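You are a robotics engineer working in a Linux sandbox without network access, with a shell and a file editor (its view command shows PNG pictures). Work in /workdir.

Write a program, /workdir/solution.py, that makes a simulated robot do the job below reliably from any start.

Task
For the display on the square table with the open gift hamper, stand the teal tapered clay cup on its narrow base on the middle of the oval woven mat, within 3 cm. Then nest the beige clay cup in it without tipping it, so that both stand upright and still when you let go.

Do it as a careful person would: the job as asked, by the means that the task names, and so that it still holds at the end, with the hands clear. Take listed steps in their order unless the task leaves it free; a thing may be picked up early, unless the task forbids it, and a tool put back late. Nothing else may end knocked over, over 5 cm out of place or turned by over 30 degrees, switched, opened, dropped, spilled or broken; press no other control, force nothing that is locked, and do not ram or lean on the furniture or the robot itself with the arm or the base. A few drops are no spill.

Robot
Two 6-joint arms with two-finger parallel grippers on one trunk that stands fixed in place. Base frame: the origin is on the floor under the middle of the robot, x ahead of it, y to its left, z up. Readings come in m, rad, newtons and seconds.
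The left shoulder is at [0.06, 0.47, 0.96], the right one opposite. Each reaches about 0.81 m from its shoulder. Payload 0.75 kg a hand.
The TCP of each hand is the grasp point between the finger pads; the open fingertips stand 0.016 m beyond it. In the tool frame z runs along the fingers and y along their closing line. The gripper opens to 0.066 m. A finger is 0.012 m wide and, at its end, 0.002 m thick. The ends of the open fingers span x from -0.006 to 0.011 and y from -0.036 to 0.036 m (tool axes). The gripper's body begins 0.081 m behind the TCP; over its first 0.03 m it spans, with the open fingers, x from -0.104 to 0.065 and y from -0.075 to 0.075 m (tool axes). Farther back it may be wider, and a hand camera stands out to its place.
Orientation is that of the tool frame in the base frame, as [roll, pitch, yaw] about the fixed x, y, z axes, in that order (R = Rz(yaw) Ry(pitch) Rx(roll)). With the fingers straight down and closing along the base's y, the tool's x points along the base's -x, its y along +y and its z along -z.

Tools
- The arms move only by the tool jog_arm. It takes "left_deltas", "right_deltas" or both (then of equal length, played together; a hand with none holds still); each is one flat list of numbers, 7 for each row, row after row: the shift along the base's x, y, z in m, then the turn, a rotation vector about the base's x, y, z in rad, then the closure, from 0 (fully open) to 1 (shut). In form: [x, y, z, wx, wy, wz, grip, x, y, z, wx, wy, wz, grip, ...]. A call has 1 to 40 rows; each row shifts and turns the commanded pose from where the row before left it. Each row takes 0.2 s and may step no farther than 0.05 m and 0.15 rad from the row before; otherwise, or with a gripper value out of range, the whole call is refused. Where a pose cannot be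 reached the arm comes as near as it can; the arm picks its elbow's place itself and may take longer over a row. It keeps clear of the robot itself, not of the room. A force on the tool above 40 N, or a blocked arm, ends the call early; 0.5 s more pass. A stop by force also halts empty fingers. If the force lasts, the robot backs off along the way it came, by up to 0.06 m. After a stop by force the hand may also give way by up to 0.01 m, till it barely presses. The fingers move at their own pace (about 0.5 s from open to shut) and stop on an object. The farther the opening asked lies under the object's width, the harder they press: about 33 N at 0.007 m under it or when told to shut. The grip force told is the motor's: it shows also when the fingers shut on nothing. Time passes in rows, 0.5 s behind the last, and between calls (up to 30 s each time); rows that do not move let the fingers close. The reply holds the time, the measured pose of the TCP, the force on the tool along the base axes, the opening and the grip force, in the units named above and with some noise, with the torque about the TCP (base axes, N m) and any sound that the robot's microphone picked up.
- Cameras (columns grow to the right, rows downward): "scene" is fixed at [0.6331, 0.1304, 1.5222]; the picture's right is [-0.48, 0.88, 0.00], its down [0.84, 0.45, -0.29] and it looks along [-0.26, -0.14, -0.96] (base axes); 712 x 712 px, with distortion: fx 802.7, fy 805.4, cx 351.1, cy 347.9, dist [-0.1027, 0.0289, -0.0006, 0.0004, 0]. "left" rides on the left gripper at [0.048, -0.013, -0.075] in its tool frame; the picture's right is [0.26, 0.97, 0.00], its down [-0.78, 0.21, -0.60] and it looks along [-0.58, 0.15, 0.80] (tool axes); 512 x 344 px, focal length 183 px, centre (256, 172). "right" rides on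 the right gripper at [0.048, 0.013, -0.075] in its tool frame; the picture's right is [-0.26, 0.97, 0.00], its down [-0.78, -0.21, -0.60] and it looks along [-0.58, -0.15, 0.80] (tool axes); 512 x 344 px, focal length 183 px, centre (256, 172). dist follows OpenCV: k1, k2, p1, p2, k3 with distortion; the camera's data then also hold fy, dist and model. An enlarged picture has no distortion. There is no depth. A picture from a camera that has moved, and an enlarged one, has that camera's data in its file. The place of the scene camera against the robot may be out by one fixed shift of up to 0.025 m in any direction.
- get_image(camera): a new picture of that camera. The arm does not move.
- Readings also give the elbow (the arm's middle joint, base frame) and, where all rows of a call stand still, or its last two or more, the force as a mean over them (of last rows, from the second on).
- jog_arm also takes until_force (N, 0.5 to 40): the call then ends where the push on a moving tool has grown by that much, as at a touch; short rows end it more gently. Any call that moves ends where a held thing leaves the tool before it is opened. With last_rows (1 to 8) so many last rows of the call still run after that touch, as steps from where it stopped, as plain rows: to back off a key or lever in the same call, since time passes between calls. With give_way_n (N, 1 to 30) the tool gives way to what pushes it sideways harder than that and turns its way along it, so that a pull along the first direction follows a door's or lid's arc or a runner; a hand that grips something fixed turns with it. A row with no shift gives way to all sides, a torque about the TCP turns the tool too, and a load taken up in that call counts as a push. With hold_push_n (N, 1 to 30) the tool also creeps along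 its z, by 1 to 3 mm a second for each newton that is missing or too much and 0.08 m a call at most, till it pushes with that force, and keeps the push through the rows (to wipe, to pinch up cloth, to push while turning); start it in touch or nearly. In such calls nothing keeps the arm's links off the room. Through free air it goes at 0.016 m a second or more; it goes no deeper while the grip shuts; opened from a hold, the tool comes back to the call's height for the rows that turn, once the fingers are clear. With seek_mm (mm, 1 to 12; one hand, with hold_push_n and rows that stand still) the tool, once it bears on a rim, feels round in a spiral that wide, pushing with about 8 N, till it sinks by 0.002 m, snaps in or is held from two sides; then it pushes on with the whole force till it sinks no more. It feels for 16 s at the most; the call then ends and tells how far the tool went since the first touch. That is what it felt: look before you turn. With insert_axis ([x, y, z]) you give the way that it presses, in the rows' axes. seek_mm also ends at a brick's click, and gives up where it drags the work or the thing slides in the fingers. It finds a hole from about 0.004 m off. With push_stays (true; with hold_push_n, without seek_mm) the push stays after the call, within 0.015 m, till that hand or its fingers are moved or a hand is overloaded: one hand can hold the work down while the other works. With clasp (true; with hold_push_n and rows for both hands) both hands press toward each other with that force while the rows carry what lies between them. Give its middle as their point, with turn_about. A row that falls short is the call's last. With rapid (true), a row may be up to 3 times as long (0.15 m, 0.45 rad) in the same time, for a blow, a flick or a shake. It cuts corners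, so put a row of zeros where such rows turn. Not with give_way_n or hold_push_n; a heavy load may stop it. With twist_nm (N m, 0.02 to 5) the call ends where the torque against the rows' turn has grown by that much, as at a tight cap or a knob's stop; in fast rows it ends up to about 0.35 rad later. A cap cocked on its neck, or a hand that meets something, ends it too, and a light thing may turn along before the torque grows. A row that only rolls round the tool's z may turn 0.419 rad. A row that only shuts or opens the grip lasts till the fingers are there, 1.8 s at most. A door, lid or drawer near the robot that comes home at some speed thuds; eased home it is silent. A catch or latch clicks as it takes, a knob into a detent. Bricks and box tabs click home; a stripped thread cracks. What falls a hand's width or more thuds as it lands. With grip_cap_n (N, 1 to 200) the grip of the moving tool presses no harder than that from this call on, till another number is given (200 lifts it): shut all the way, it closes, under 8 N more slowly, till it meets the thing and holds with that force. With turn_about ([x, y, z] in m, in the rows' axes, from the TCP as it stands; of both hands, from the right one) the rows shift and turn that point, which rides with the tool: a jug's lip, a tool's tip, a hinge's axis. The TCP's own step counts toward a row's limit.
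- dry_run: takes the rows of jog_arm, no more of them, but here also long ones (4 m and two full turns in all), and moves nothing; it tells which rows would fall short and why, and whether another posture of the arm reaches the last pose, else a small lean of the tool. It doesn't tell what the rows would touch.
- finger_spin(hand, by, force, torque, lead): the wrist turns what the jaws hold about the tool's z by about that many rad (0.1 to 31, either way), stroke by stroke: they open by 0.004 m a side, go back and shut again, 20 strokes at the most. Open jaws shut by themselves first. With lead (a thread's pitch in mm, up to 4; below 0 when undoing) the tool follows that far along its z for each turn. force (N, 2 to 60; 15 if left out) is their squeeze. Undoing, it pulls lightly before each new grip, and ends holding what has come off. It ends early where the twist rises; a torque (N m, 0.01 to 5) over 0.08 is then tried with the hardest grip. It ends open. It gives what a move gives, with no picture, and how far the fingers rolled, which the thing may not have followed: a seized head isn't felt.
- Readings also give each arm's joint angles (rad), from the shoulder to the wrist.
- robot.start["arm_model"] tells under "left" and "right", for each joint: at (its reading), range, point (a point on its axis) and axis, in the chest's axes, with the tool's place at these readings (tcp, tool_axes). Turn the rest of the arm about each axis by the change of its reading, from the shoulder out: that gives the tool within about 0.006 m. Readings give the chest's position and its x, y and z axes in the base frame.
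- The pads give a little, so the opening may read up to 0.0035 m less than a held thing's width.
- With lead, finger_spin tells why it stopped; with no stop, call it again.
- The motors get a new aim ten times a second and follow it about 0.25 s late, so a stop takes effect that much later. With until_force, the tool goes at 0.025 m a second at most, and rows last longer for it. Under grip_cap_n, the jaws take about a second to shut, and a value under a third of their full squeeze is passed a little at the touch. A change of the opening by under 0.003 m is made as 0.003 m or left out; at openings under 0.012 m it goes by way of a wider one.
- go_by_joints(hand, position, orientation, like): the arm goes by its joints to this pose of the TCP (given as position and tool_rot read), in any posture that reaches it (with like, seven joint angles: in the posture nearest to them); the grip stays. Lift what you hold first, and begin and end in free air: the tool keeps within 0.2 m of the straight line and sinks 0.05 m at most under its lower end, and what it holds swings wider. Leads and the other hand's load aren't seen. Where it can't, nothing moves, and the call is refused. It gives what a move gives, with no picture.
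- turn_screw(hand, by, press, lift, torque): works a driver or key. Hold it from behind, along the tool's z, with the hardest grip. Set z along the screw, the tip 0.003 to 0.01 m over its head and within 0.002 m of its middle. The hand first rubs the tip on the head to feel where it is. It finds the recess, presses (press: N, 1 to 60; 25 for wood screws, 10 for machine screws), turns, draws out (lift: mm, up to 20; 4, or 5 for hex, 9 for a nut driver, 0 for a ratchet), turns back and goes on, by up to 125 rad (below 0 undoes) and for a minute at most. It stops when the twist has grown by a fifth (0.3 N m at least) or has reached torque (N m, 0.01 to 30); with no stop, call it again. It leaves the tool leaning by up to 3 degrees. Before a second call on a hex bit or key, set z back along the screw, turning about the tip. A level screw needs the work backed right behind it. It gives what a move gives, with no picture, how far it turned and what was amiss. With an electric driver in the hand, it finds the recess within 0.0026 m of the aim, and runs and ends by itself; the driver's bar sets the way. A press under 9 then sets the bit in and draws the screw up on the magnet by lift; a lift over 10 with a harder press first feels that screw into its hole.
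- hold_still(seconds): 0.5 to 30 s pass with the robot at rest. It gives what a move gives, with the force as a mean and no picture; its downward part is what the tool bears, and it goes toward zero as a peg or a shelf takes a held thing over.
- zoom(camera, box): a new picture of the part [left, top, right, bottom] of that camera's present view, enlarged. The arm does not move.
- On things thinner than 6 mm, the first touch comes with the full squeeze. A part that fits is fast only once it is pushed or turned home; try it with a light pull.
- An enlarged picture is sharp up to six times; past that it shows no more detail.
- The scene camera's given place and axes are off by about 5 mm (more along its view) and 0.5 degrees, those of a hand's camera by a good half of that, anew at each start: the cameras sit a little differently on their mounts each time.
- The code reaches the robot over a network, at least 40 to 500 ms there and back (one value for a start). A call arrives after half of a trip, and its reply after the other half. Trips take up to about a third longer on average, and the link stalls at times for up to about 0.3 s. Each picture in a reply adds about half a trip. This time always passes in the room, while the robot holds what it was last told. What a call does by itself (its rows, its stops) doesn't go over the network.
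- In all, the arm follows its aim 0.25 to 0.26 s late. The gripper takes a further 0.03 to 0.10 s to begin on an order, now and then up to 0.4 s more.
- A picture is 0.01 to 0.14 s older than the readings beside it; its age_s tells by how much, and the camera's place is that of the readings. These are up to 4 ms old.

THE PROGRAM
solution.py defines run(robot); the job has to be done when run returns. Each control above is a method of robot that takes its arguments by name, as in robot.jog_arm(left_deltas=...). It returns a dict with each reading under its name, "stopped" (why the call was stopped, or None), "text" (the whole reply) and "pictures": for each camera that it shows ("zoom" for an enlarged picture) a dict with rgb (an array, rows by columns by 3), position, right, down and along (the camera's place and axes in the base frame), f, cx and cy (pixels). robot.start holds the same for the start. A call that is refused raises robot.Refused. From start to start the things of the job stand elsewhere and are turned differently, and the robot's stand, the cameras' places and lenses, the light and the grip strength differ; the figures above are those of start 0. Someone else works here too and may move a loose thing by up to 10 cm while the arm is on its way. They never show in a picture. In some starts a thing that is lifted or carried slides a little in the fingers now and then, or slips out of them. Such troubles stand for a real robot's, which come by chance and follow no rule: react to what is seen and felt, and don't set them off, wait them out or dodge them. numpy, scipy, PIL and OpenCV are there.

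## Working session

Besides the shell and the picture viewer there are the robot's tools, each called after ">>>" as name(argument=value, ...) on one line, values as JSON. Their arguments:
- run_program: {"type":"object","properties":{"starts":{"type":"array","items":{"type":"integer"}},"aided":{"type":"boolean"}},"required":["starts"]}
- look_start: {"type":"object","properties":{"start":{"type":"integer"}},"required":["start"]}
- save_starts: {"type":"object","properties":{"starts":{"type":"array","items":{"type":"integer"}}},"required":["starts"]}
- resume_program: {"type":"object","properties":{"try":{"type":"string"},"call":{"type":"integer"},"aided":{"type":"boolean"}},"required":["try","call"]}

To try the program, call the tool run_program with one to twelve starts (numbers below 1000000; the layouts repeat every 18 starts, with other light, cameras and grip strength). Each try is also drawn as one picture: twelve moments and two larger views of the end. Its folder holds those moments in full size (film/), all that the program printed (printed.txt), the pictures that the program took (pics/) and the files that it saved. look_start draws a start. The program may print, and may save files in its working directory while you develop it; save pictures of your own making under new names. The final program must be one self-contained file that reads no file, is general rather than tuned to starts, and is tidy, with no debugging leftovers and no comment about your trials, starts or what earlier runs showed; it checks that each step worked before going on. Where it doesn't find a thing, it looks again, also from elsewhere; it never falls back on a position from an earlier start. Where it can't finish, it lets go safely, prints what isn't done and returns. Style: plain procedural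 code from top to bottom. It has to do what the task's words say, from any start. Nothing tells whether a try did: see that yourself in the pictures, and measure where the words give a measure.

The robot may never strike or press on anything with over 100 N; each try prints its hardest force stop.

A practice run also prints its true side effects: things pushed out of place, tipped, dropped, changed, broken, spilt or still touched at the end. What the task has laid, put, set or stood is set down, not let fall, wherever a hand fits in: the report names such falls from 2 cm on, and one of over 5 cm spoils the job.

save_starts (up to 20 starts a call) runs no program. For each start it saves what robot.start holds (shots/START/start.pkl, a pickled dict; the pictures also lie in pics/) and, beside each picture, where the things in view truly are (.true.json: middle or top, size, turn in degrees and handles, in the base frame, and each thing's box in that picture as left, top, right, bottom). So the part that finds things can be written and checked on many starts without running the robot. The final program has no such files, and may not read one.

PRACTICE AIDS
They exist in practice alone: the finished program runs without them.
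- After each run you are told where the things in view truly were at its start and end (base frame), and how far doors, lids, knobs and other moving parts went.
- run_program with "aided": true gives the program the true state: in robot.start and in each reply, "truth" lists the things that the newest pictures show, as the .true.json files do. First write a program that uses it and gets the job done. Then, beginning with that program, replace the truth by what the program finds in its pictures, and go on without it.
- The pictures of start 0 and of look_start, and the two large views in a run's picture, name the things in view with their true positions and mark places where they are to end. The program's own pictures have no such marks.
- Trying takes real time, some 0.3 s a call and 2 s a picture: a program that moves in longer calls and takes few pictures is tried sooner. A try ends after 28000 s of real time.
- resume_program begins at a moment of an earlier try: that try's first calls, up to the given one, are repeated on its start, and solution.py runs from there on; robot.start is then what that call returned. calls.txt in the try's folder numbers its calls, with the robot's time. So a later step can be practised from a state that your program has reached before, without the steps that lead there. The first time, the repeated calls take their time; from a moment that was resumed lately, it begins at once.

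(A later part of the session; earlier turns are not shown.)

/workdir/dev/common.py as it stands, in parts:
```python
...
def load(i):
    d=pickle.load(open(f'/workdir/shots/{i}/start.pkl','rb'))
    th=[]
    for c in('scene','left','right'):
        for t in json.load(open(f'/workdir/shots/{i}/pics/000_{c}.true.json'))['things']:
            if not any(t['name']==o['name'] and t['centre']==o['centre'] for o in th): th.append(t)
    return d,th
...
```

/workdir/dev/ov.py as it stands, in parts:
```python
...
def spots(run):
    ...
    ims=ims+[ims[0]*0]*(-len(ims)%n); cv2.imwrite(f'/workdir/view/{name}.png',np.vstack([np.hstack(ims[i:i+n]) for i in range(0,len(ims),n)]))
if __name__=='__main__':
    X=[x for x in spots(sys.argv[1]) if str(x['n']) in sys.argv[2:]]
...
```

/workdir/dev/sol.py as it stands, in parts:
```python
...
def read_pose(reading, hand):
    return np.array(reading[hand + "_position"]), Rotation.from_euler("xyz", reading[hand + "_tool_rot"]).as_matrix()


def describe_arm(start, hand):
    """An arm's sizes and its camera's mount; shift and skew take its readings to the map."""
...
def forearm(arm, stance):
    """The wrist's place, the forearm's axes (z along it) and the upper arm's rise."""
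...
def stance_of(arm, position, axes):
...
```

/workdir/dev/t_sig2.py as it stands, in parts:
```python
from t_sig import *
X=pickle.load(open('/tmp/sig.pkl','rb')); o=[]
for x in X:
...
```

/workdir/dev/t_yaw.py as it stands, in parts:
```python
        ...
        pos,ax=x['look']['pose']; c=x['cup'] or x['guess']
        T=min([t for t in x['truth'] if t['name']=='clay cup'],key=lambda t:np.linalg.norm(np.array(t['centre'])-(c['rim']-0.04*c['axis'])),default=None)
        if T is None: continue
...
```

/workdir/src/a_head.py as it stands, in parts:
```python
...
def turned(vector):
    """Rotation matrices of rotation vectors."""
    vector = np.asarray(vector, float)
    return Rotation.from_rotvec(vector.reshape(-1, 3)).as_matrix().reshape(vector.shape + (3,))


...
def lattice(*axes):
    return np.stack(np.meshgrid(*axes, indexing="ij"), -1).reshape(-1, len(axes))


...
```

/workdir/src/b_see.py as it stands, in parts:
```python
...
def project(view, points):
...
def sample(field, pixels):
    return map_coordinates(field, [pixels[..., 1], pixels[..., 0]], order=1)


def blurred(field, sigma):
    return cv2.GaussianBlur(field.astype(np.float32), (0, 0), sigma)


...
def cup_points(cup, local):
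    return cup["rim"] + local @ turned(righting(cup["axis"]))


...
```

```bash
cd /workdir/dev && cat > t_sig3.py <<'E'
from ov import *
import glob,os
np.set_printoptions(suppress=True,precision=2,linewidth=200)
def facet_turn(view,cup,sig=2.0,step=0.0002,tol=0.97):
    steps=np.arange(-0.044,0.044,step); local=S.lattice(steps,steps,[-0.0005]).reshape(len(steps),len(steps),3)
    pixels=S.project(view,S.cup_points(cup,local))
    flat=S.blurred(cv2.remap(np.sqrt(np.asarray(view['rgb'],np.float32)),pixels.astype(np.float32),None,cv2.INTER_CUBIC),sig)
    slope=np.gradient(flat,axis=0)+1j*np.gradient(flat,axis=1)
    doubled=(slope**2).sum(2); place=local[...,0]+1j*local[...,1]
    size=np.sqrt(abs(doubled)); way=doubled/(abs(doubled)+1e-9)
    w=size*(abs(abs(place)-0.0373)<0.0028)*((way*np.conj(place/abs(place))**2).real>2*tol**2-1)*(S.sample(view['free'],pixels)>0.99)
    w=w*size/(size+np.percentile(size,80))
    tot=(w*way**10).sum()/(w.sum()+1e-9)
    return np.angle(tot)/20,abs(tot)
def report(name,o):
    o=np.array(o); e=(np.degrees(o[:,0])-o[:,2]); m=np.degrees(np.angle(np.exp(1j*np.radians(20*e)).mean()))/20; e=(e-m+9)%18-9
    print(name,'n',len(o),'offset %.1f'%m,'abs err p50/p90/max',np.percentile(abs(e),[50,90,100]),'coh p0/p10/p50',np.percentile(o[:,1],[0,10,50])); return e,o
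if __name__=='__main__':
    X=pickle.load(open('/tmp/sig.pkl','rb'))
    for sig in(2,3,5):
        report('scene %s'%sig,[(*facet_turn(dict(x['p'],free=np.ones(x['p']['rgb'].shape[:2],np.float32)),x['c'],sig),x['t']['yaw']) for x in X])
    H=[]
    for run in sorted(os.path.basename(p) for p in glob.glob('/workdir/runs/014*')):
        for x in spots(run):
            if x['a'][0]=='held' and x['cup'] and x['colour']=='beige':
                c=x['cup']; T=min([t for t in x['truth'] if t['name']=='clay cup'],key=lambda t:np.linalg.norm(np.array(t['centre'])-(c['rim']-0.04*c['axis'])),default=None)
                if T: H.append((x,T))
    for sig in(3,5,8):
        e,o=report('held %s'%sig,[(*facet_turn(dict(x['p'],free=x['free']),x['cup'],sig),T['yaw']) for x,T in H])
        if sig==5:
            for (x,T),a,b in zip(H,e,o):
                if abs(a)>3: print('   ',x['run'],x['n'],x['hand'],'%.1f coh %.2f tilt %.0f'%(a,b[1],np.degrees(np.arccos(-x['look']['pose'][1][2,2]))))
E
python t_sig3.py
```

```text
scene 2 n 64 offset -1.1 abs err p50/p90/max [2.27 7.52 8.9 ] coh p0/p10/p50 [0.   0.01 0.06]
scene 3 n 64 offset -0.1 abs err p50/p90/max [3.29 8.07 8.95] coh p0/p10/p50 [0.01 0.02 0.06]
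scene 5 n 64 offset -0.2 abs err p50/p90/max [3.35 7.23 8.6 ] coh p0/p10/p50 [0.01 0.02 0.06]
held 3 n 100 offset -2.0 abs err p50/p90/max [3.7  7.54 8.81] coh p0/p10/p50 [0.03 0.04 0.09]
held 5 n 100 offset -1.5 abs err p50/p90/max [3.42 7.68 8.82] coh p0/p10/p50 [0.01 0.05 0.12]
    014_start12 64 right 6.4 coh 0.08 tilt 10
    014_start12 120 left -6.1 coh 0.15 tilt 18
    014_start12 122 left -6.8 coh 0.23 tilt 17
    014_start12 125 left -6.1 coh 0.24 tilt 19
    014_start12 161 left -3.1 coh 0.27 tilt 22
    014_start12 210 left 4.7 coh 0.10 tilt 21
    014_start13 63 right -7.9 coh 0.20 tilt 28
    014_start13 67 right -8.7 coh 0.17 tilt 31
    014_start13 70 right -5.4 coh 0.12 tilt 30
    014_start13 71 right -4.8 coh 0.10 tilt 30
    014_start13 74 right -8.1 coh 0.03 tilt 29
    014_start13 79 right -7.3 coh 0.30 tilt 29
    014_start13 156 left 4.2 coh 0.06 tilt 15
    014_start13 164 left 5.0 coh 0.05 tilt 15
    014_start13 167 left 5.9 coh 0.08 tilt 15
    014_start13 206 left 4.5 coh 0.01 tilt 15
    014_start13 214 left 3.4 coh 0.06 tilt 12
    014_start13 260 right 4.4 coh 0.14 tilt 35
    014_start13 263 right -6.7 coh 0.13 tilt 34
    014_start13 266 right -8.0 coh 0.05 tilt 33
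    014_start14 75 right -4.7 coh 0.06 tilt 22
    014_start14 77 right 3.8 coh 0.15 tilt 21
    014_start14 81 right 4.4 coh 0.08 tilt 22
    014_start14 83 right 3.1 coh 0.16 tilt 21
    014_start14 89 right -4.4 coh 0.05 tilt 22
    014_start15 124 right -7.6 coh 0.04 tilt 21
    014_start16 58 right -3.4 coh 0.03 tilt 35
    014_start16 60 right 4.1 coh 0.13 tilt 34
    014_start16 77 right -8.3 coh 0.12 tilt 26
    014_start2 64 right -4.5 coh 0.16 tilt 35
    014_start2 69 right 3.3 coh 0.11 tilt 30
    014_start2 70 right 3.9 coh 0.11 tilt 30
    014_start2 116 left 5.6 coh 0.15 tilt 15
    014_start2 121 left 7.1 coh 0.14 tilt 14
    014_start2 124 left 7.5 coh 0.17 tilt 13
    014_start2 128 left 7.7 coh 0.21 tilt 14
    014_start2 169 left 8.8 coh 0.23 tilt 15
    014_start2 172 left 8.4 coh 0.23 tilt 14
    014_start2 174 left 7.7 coh 0.18 tilt 14
    014_start2 178 left -8.6 coh 0.09 tilt 14
    014_start2 218 left 6.8 coh 0.12 tilt 15
    014_start2 224 left 3.0 coh 0.04 tilt 15
    014_start2 268 left 5.1 coh 0.10 tilt 12
    014_start2 272 left 4.9 coh 0.10 tilt 10
    014_start2 275 left 4.3 coh 0.11 tilt 9
    014_start2 312 left -8.7 coh 0.14 tilt 14
    014_start2 318 left 6.0 coh 0.10 tilt 13
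    014_start2 320 left 4.5 coh 0.10 tilt 14
    014_start2 322 left 6.1 coh 0.09 tilt 14
    014_start2 366 left -3.4 coh 0.07 tilt 14
    014_start2 370 left -5.0 coh 0.02 tilt 14
    014_start7 79 right -6.6 coh 0.08 tilt 15
    014_start7 126 left -6.5 coh 0.12 tilt 14
    014_start7 133 left -5.8 coh 0.10 tilt 14
    014_start7 135 left -4.8 coh 0.17 tilt 13
held 8 n 100 offset -0.5 abs err p50/p90/max [3.76 7.67 8.49] coh p0/p10/p50 [0.   0.05 0.14]
```

```bash
cd /workdir/dev && cat > t_sig4.py <<'E'
from ov import *
np.set_printoptions(suppress=True,precision=2,linewidth=200)
def spectrum(view,cup,yaw,sig=2.0,step=0.0002,tol=0.97):
    steps=np.arange(-0.044,0.044,step); local=S.lattice(steps,steps,[-0.0005]).reshape(len(steps),len(steps),3)
    pixels=S.project(view,S.cup_points(cup,local))
    flat=S.blurred(cv2.remap(np.sqrt(np.asarray(view['rgb'],np.float32)),pixels.astype(np.float32),None,cv2.INTER_CUBIC),sig)
    slope=np.gradient(flat,axis=0)+1j*np.gradient(flat,axis=1)
    doubled=(slope**2).sum(2); place=local[...,0]+1j*local[...,1]
    size=np.sqrt(abs(doubled)); way=doubled/(abs(doubled)+1e-9); rel=way*np.conj(place/abs(place))**2
    m=(abs(abs(place)-0.0373)<0.0028)&(rel.real>2*tol**2-1)
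    w=size[m]**2; th=np.angle(place[m])-np.radians(yaw); dev=np.angle(rel[m])/2
    return np.array([(w*dev*np.exp(1j*k*th)).sum()/w.sum() for k in range(50)])
X=pickle.load(open('/tmp/sig.pkl','rb'))
F=np.array([spectrum(x['p'],x['c'],x['t']['yaw'],3) for x in X])
print('mean abs',(1000*abs(F).mean(0)).round().astype(int)); print('coherent',(1000*abs(F.mean(0))).round().astype(int))
E
python t_sig4.py
```

```text
mean abs [ 4  7  7  5  4  4  4  4  4  4  4  4  4  4  4  4  4  4  4  5  6  6  8  8 35  9  7  6  5  5  4  4  4  4  4  3  4  3  3  3  3  3  3  3  3  3  4  5 13  5]
coherent [ 1  2  1  1  1  1  1  1  1  1  0  0  1  0  1  0  0  0  0  1  1  1  1  1 34  2  1  1  1  0  1  0  0  0  0  1  1  1  0  1  0  1  1  0  1  1  1  1 12  1]
```

```bash
cd /workdir/dev && cat > t_lag2.py <<'E'
from ov import *
import glob,os
np.set_printoptions(suppress=True,precision=1,linewidth=200)
def joints(arm,p,A):
    st=S.stance_of(arm,p,A); _,ax,rise=S.forearm(arm,st); fore=np.arcsin(ax[2,2])
    return np.r_[st[0],rise,fore-rise,st[3:]]
def data(run):
    L=pickle.load(open(f'/workdir/runs/{run}/log.pkl','rb')); st=L[0][3]
    arms={h:S.describe_arm(st,h) for h in S.HANDS}; aim={h:S.read_pose(st,h) for h in S.HANDS}; last=st; out=[]
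    for n,name,k,r in L:
        if name!='jog_arm': continue
        for h in S.HANDS:
            if h+'_deltas' not in k: continue
            rows=np.reshape(k[h+'_deltas'],(-1,7)); p,A=aim[h]
            for w in rows: p=p+w[:3]; A=S.turned(w[3:6])@A
            now=S.read_pose(r,h)
            if r['stopped']: aim[h]=now; continue
            aim[h]=(p,A); q=joints(arms[h],*now); q0=joints(arms[h],*S.read_pose(last,h))
            out.append(dict(n=n,h=h,e=joints(arms[h],p,A)-q,dq=q-q0,q=q,lag=p-now[0],F=np.array(r[h+'_contact_force']),rows=len(rows),w=r[h+'_grip_width'],dx=now[0]-S.read_pose(last,h)[0]))
        last=r
    return out
if __name__=='__main__':
    for run in sys.argv[1:]:
        D=data(run)
        for h in S.HANDS:
            X=[d for d in D if d['h']==h and d['rows']<=4 and d['w']>0.02]; e=np.degrees([d['e'] for d in X]); dq=np.degrees([d['dq'] for d in X])
            print(run,h,len(X),' | '.join('j%d +%s -%s'%(j,*['%.2f±%.2f(%d)'%(np.median(e[m,j]),e[m,j].std(),m.sum()) if m.any() else '' for m in(dq[:,j]>0.4,dq[:,j]<-0.4)]) for j in range(6)))
E
python t_lag2.py 014_start2 014_start12 014_start13 014_start16 014_start17 013_start9
```

```text
014_start2 left 95 j0 +0.71±0.44(8) -0.31±0.18(3) | j1 +1.68±0.32(16) --0.82±0.45(38) | j2 +-0.07±0.66(16) --0.79±0.37(15) | j3 +-1.94±1.19(15) --1.61±1.18(26) | j4 +-0.73±0.59(17) --0.65±0.77(40) | j5 +1.36±1.00(30) -1.38±1.11(19)
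014_start2 right 10 j0 + - | j1 +2.31±0.10(2) --0.85±0.15(6) | j2 +0.03±0.27(4) --0.80±0.00(1) | j3 +5.76±2.63(7) - | j4 +-0.31±0.07(2) --1.69±0.37(3) | j5 + --5.31±3.03(8)
014_start12 left 46 j0 +-0.03±0.00(2) --0.37±0.02(2) | j1 +2.44±0.24(9) --0.50±0.41(18) | j2 +-1.08±1.49(8) --1.50±1.41(10) | j3 +0.25±0.83(10) --0.18±0.73(9) | j4 +-2.23±0.60(6) --2.61±1.51(19) | j5 +0.55±0.78(10) -0.57±1.04(11)
014_start12 right 11 j0 +0.34±0.55(2) - | j1 +2.16±0.46(3) --0.85±0.08(5) | j2 +0.83±0.51(3) -0.41±0.26(2) | j3 +2.18±0.00(1) -0.58±1.39(2) | j4 +-0.18±0.25(3) --0.48±0.30(5) | j5 +-2.09±0.65(3) --1.69±1.28(3)
014_start13 left 43 j0 +0.42±0.03(2) --0.01±0.19(2) | j1 +1.91±0.17(7) --0.62±0.33(19) | j2 +-0.48±0.63(8) --0.81±0.41(10) | j3 +-1.19±1.29(11) --1.48±1.45(13) | j4 +-1.15±0.43(8) --1.39±0.46(16) | j5 +1.43±1.51(14) -0.94±1.15(10)
014_start13 right 27 j0 +0.43±0.03(2) - | j1 +2.36±0.44(7) --0.83±0.23(14) | j2 +0.70±0.80(9) --0.11±0.37(6) | j3 +1.51±3.10(10) --1.89±1.69(11) | j4 +-0.05±0.35(6) --0.83±0.77(9) | j5 +1.52±1.84(10) --1.62±3.15(10)
014_start16 left 22 j0 +-0.01±0.00(1) --0.30±0.00(1) | j1 +1.72±0.17(4) --0.89±0.49(9) | j2 +0.19±1.02(6) --0.22±0.43(3) | j3 +0.07±0.38(5) -1.92±1.14(5) | j4 +-0.31±0.44(3) --0.98±0.56(9) | j5 +-1.15±0.93(6) --0.56±0.41(7)
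014_start16 right 11 j0 +0.47±0.00(1) -0.05±0.00(1) | j1 +-1.68±0.00(1) --0.56±0.11(5) | j2 +0.13±9.02(4) -9.62±8.20(3) | j3 +2.17±1.01(5) -1.40±0.00(1) | j4 +5.76±7.90(2) --1.81±5.80(6) | j5 +-1.35±0.04(2) --2.04±0.93(6)
014_start17 left 10 j0 + --0.67±0.00(1) | j1 +1.72±0.20(2) --0.36±0.15(6) | j2 +1.05±0.11(3) --0.38±0.17(2) | j3 +-0.13±0.49(2) -1.80±0.42(4) | j4 +-0.12±0.43(2) --0.98±0.23(5) | j5 +-1.45±0.99(5) --0.35±1.14(3)
014_start17 right 94 j0 +0.55±0.08(7) - | j1 +2.02±0.22(30) --0.98±0.19(43) | j2 +0.32±0.35(22) --0.94±0.43(23) | j3 +-0.56±1.07(31) --0.75±0.21(21) | j4 +-1.08±0.34(27) --1.45±0.38(41) | j5 +0.16±0.40(28) -0.04±0.84(39)
013_start9 left 8 j0 + - | j1 +1.85±0.16(2) --0.18±0.14(4) | j2 +0.50±0.00(2) - | j3 +-0.25±0.00(1) -0.92±0.35(3) | j4 +0.06±0.29(2) --1.80±0.10(3) | j5 +-0.82±0.39(3) -0.07±0.00(1)
013_start9 right 13 j0 +0.35±0.00(1) - | j1 +2.16±0.18(2) --1.62±0.26(3) | j2 +2.08±0.76(5) -1.12±0.31(2) | j3 +-1.16±0.00(1) --0.24±0.07(4) | j4 +-0.15±0.00(1) -0.69±0.55(5) | j5 +0.02±0.15(5) -0.14±0.15(3)
```

```bash
cd /workdir && f(){ awk "/^#$2 /,/^#$3 /" runs/$1/log.txt | grep -v "look turn" | cut -c1-185 | sed 's/deg \[[^]]*\] //'; echo; }; f 014_start15 24 36; f 014_start12 21 31; grep -A4 "^#7[0-4] get" runs/014_start17/log.txt | grep "spot\|\*\*" | cut -c1-150; grep "spot beige standing" runs/014_start17/log.txt | sed -n 7,16p | cut -c1-150
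```

```text
#24 36.5s l 8 rows d=[-55. -92.   5.] -> [0.5013, 0.1472, 0.7265] err [2. 6. 2.] F [-5.7, 5.2, -4.2] w 0.0073/1N 
#25 37.5s l 1 rows d=[-2. -6. -2.] -> [0.5011, 0.1399, 0.7305] err [ 2. -1.  6.] F [-9.3, 9.1, -2.5] w 0.0030/33N 
#26 38.3s l 1 rows d=[-2.  1. -6.] -> [0.502, 0.1366, 0.7334] err [ 3. -5.  8.] F [-16.2, 13.4, 2.6] w 0.0053/3N 
#27 39.1s l 1 rows d=[-3.  5. -8.] -> [0.5027, 0.1367, 0.7326] err [ 3. -4.  8.] F [2.5, -3.5, 3.4] w 0.0030/33N 
#28 39.9s l 1 rows d=[-3.  4. -8.] -> [0.4993, 0.1421, 0.7253] err [-0.  1.  0.] F [4.3, -4.0, 3.5] w 0.0030/33N 
#29 get_image left [0.497, 0.102, 0.671] t3 y35 [0.461, -0.17, 0.661] t0 y94
  ** #29 no-teal-held
  ** #29 slide-23
    spot teal slid rim [0.4878 0.1193 0.7119] moved [  0.2  -1.9 -23.3] tilt [4.2 1.4] val 0.60 seen 0.61 sharp 0.99 tint 0.54
#30 44.2s l 8 rows d=[-63. -89.  21.] -> [0.4355, 0.0573, 0.7418] err [-1.  4. -4.] F [-3.5, 3.1, 0.5] w 0.0000/26N stopped in row 8 (left hand): the held thing left the 
  ** #30!stopped in row 8 (left hand): the held thing left 
#31 45.4s l 2 rows d=[0. 0. 0.] -> [0.4358, 0.0576, 0.7419] err [0. 0. 0.] F [-1.8, 3.3, 0.0] w 0.0300/0N 
#32 46.8s l 4 rows d=[-0. -0. 50.] -> [0.4332, 0.0608, 0.7751] err [ -2.   3. -17.] F [3.8, -6.1, -8.3] w 0.0300/0N 
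#33 47.8s l 2 rows d=[ 2. -4. 17.] -> [0.4341, 0.0571, 0.7904] err [-1. -0. -1.] F [2.4, -3.3, -6.6] w 0.0300/0N 
#34 49.0s l 2 rows d=[0. 0. 0.] -> [0.4345, 0.0566, 0.7917] err [ 0. -1.  1.] F [3.3, -3.9, -7.3] w 0.0440/0N 
#35 54.2s l 23 rows d=[-298.  127.  189.] -> [0.1441, 0.1778, 0.9981] err [ 8. -6. 17.] F [0.7, -0.2, -9.6] w 0.0440/0N 
#36 get_image scene [0.435, 0.06, 0.667] t0 y34 [0.461, -0.17, 0.661] t0 y94

#21 36.8s l 1 rows d=[-1. -1. -2.] -> [0.5603, 0.2357, 0.688] err [-0.  0.  1.] F [-7.8, 4.8, 5.9] w 0.0441/0N 
#22 38.2s l 2 rows d=[0. 0. 0.] -> [0.5597, 0.2353, 0.6874] err [-1. -0. -1.] F [-5.2, 3.5, 5.5] w 0.0057/33N 
#23 39.3s l 2 rows d=[ 0.  0. 28.] -> [0.5523, 0.2392, 0.6907] err [ -7.   4. -25.] F [15.3, -8.0, -12.3] w 0.0057/34N 
#24 40.7s l 3 rows d=[ 7. -4. 25.] -> [0.5584, 0.2343, 0.7137] err [-1. -1. -2.] F [9.6, -6.4, -11.5] w 0.0057/33N 
#25 get_image left [0.566, 0.192, 0.69] t5 y-143 [0.453, -0.169, 0.661] t0 y-130
  ** #25 no-teal-held
    spot teal slid rim [0.5676 0.1903 0.73  ] moved [-6.3  3.6  2.3] tilt [-6.   0.7] val 0.59 seen 0.45 sharp 1.01 tint 0.35
#26 44.4s l 8 rows d=[-79. -76.   8.] -> [0.4865, 0.1597, 0.7284] err [7. 2. 7.] F [12.6, -10.2, -9.2] w 0.0075/0N 
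#27 45.4s l 1 rows d=[-7. -2. -7.] -> [0.4805, 0.1597, 0.7258] err [1. 2. 4.] F [10.4, -9.0, -10.2] w 0.0054/33N 
#28 get_image left [0.488, 0.12, 0.673] t9 y-150 [0.453, -0.169, 0.661] t0 y-130
  ** #28 no-teal-held
  ** #28 slide-23
    spot teal slid rim [0.4879 0.1123 0.7157] moved [  0.6  -1.9 -23. ] tilt [ 6.  -3.3] val 0.51 seen 0.61 sharp 0.93 tint 0.52
#29 49.2s l 8 rows d=[-53. -98.  16.] -> [0.4305, 0.0603, 0.754] err [ 3. -1. 12.] F [-10.9, 14.0, 2.9] w 0.0054/34N 
#30 50.4s l 2 rows d=[ -3.   1. -12.] -> [0.4275, 0.0602, 0.7433] err [-0. -1.  2.] F [-3.6, 6.2, 4.3] w 0.0054/33N 
#31 get_image left [0.431, 0.015, 0.694] t3 y-151 [0.453, -0.169, 0.661] t0 y-130

    spot beige standing rim [ 0.5144 -0.0956  0.7087] moved [-0.7  4.2  7.7] tilt [0.4 0.3] val 0.54 seen 1.00 sharp 1.01 tint 0.62
    spot beige standing rim [ 0.5136 -0.0967  0.7086] moved [-0.8 -1.1 -0.1] tilt [0.7 0.3] val 0.55 seen 0.99 sharp 0.78 tint 0.63
  ** #74 no-beige-standing
  ** beige:r35 lost
    spot beige standing rim [ 0.5168 -0.0927  0.7059] moved [1.7 7.1 4.9] tilt [0.4 0.4] val 0.55 seen 0.85 sharp 1.18 tint 0.59
    spot beige standing rim [ 0.5158 -0.0965  0.708 ] moved [-0.9 -3.8  2.1] tilt [0.6 0.7] val 0.52 seen 0.98 sharp 0.83 tint 0.65
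    spot beige standing rim [ 0.5156 -0.0931  0.7058] moved [0.5 6.7 4.8] tilt [0.4 0.4] val 0.54 seen 0.86 sharp 1.12 tint 0.65
    spot beige standing rim [ 0.514  -0.0978  0.7078] moved [-1.6 -4.7  2. ] tilt [0.7 0.4] val 0.50 seen 0.99 sharp 0.81 tint 0.70
    spot beige standing rim [ 0.5147 -0.0999  0.7053] moved [ 0.7 -2.1 -2.5] tilt [ 0.9 -0.2] val 0.44 seen 0.86 sharp 0.78 tint 0.63
    spot beige standing rim [ 0.5173 -0.0979  0.7014] moved [ 2.6  2.  -4. ] tilt [0.8 0.4] val 0.24 seen 0.62 sharp 0.73 tint 0.57
    spot beige standing rim [ 0.5147 -0.0979  0.7096] moved [-0.4  1.9  8.6] tilt [0.8 0.6] val 0.55 seen 1.00 sharp 1.04 tint 0.57
    spot beige standing rim [ 0.5146 -0.0981  0.708 ] moved [-0.1 -0.2 -1.6] tilt [0.9 0.4] val 0.51 seen 1.00 sharp 0.82 tint 0.69
    spot beige standing rim [ 0.5167 -0.0987  0.7052] moved [ 2.1 -0.6 -2.8] tilt [0.1 0.3] val 0.45 seen 0.86 sharp 0.77 tint 0.61
    spot beige standing rim [ 0.5152 -0.092   0.7059] moved [0.2 7.8 4.9] tilt [0.5 0.1] val 0.55 seen 0.96 sharp 1.03 tint 0.62
```

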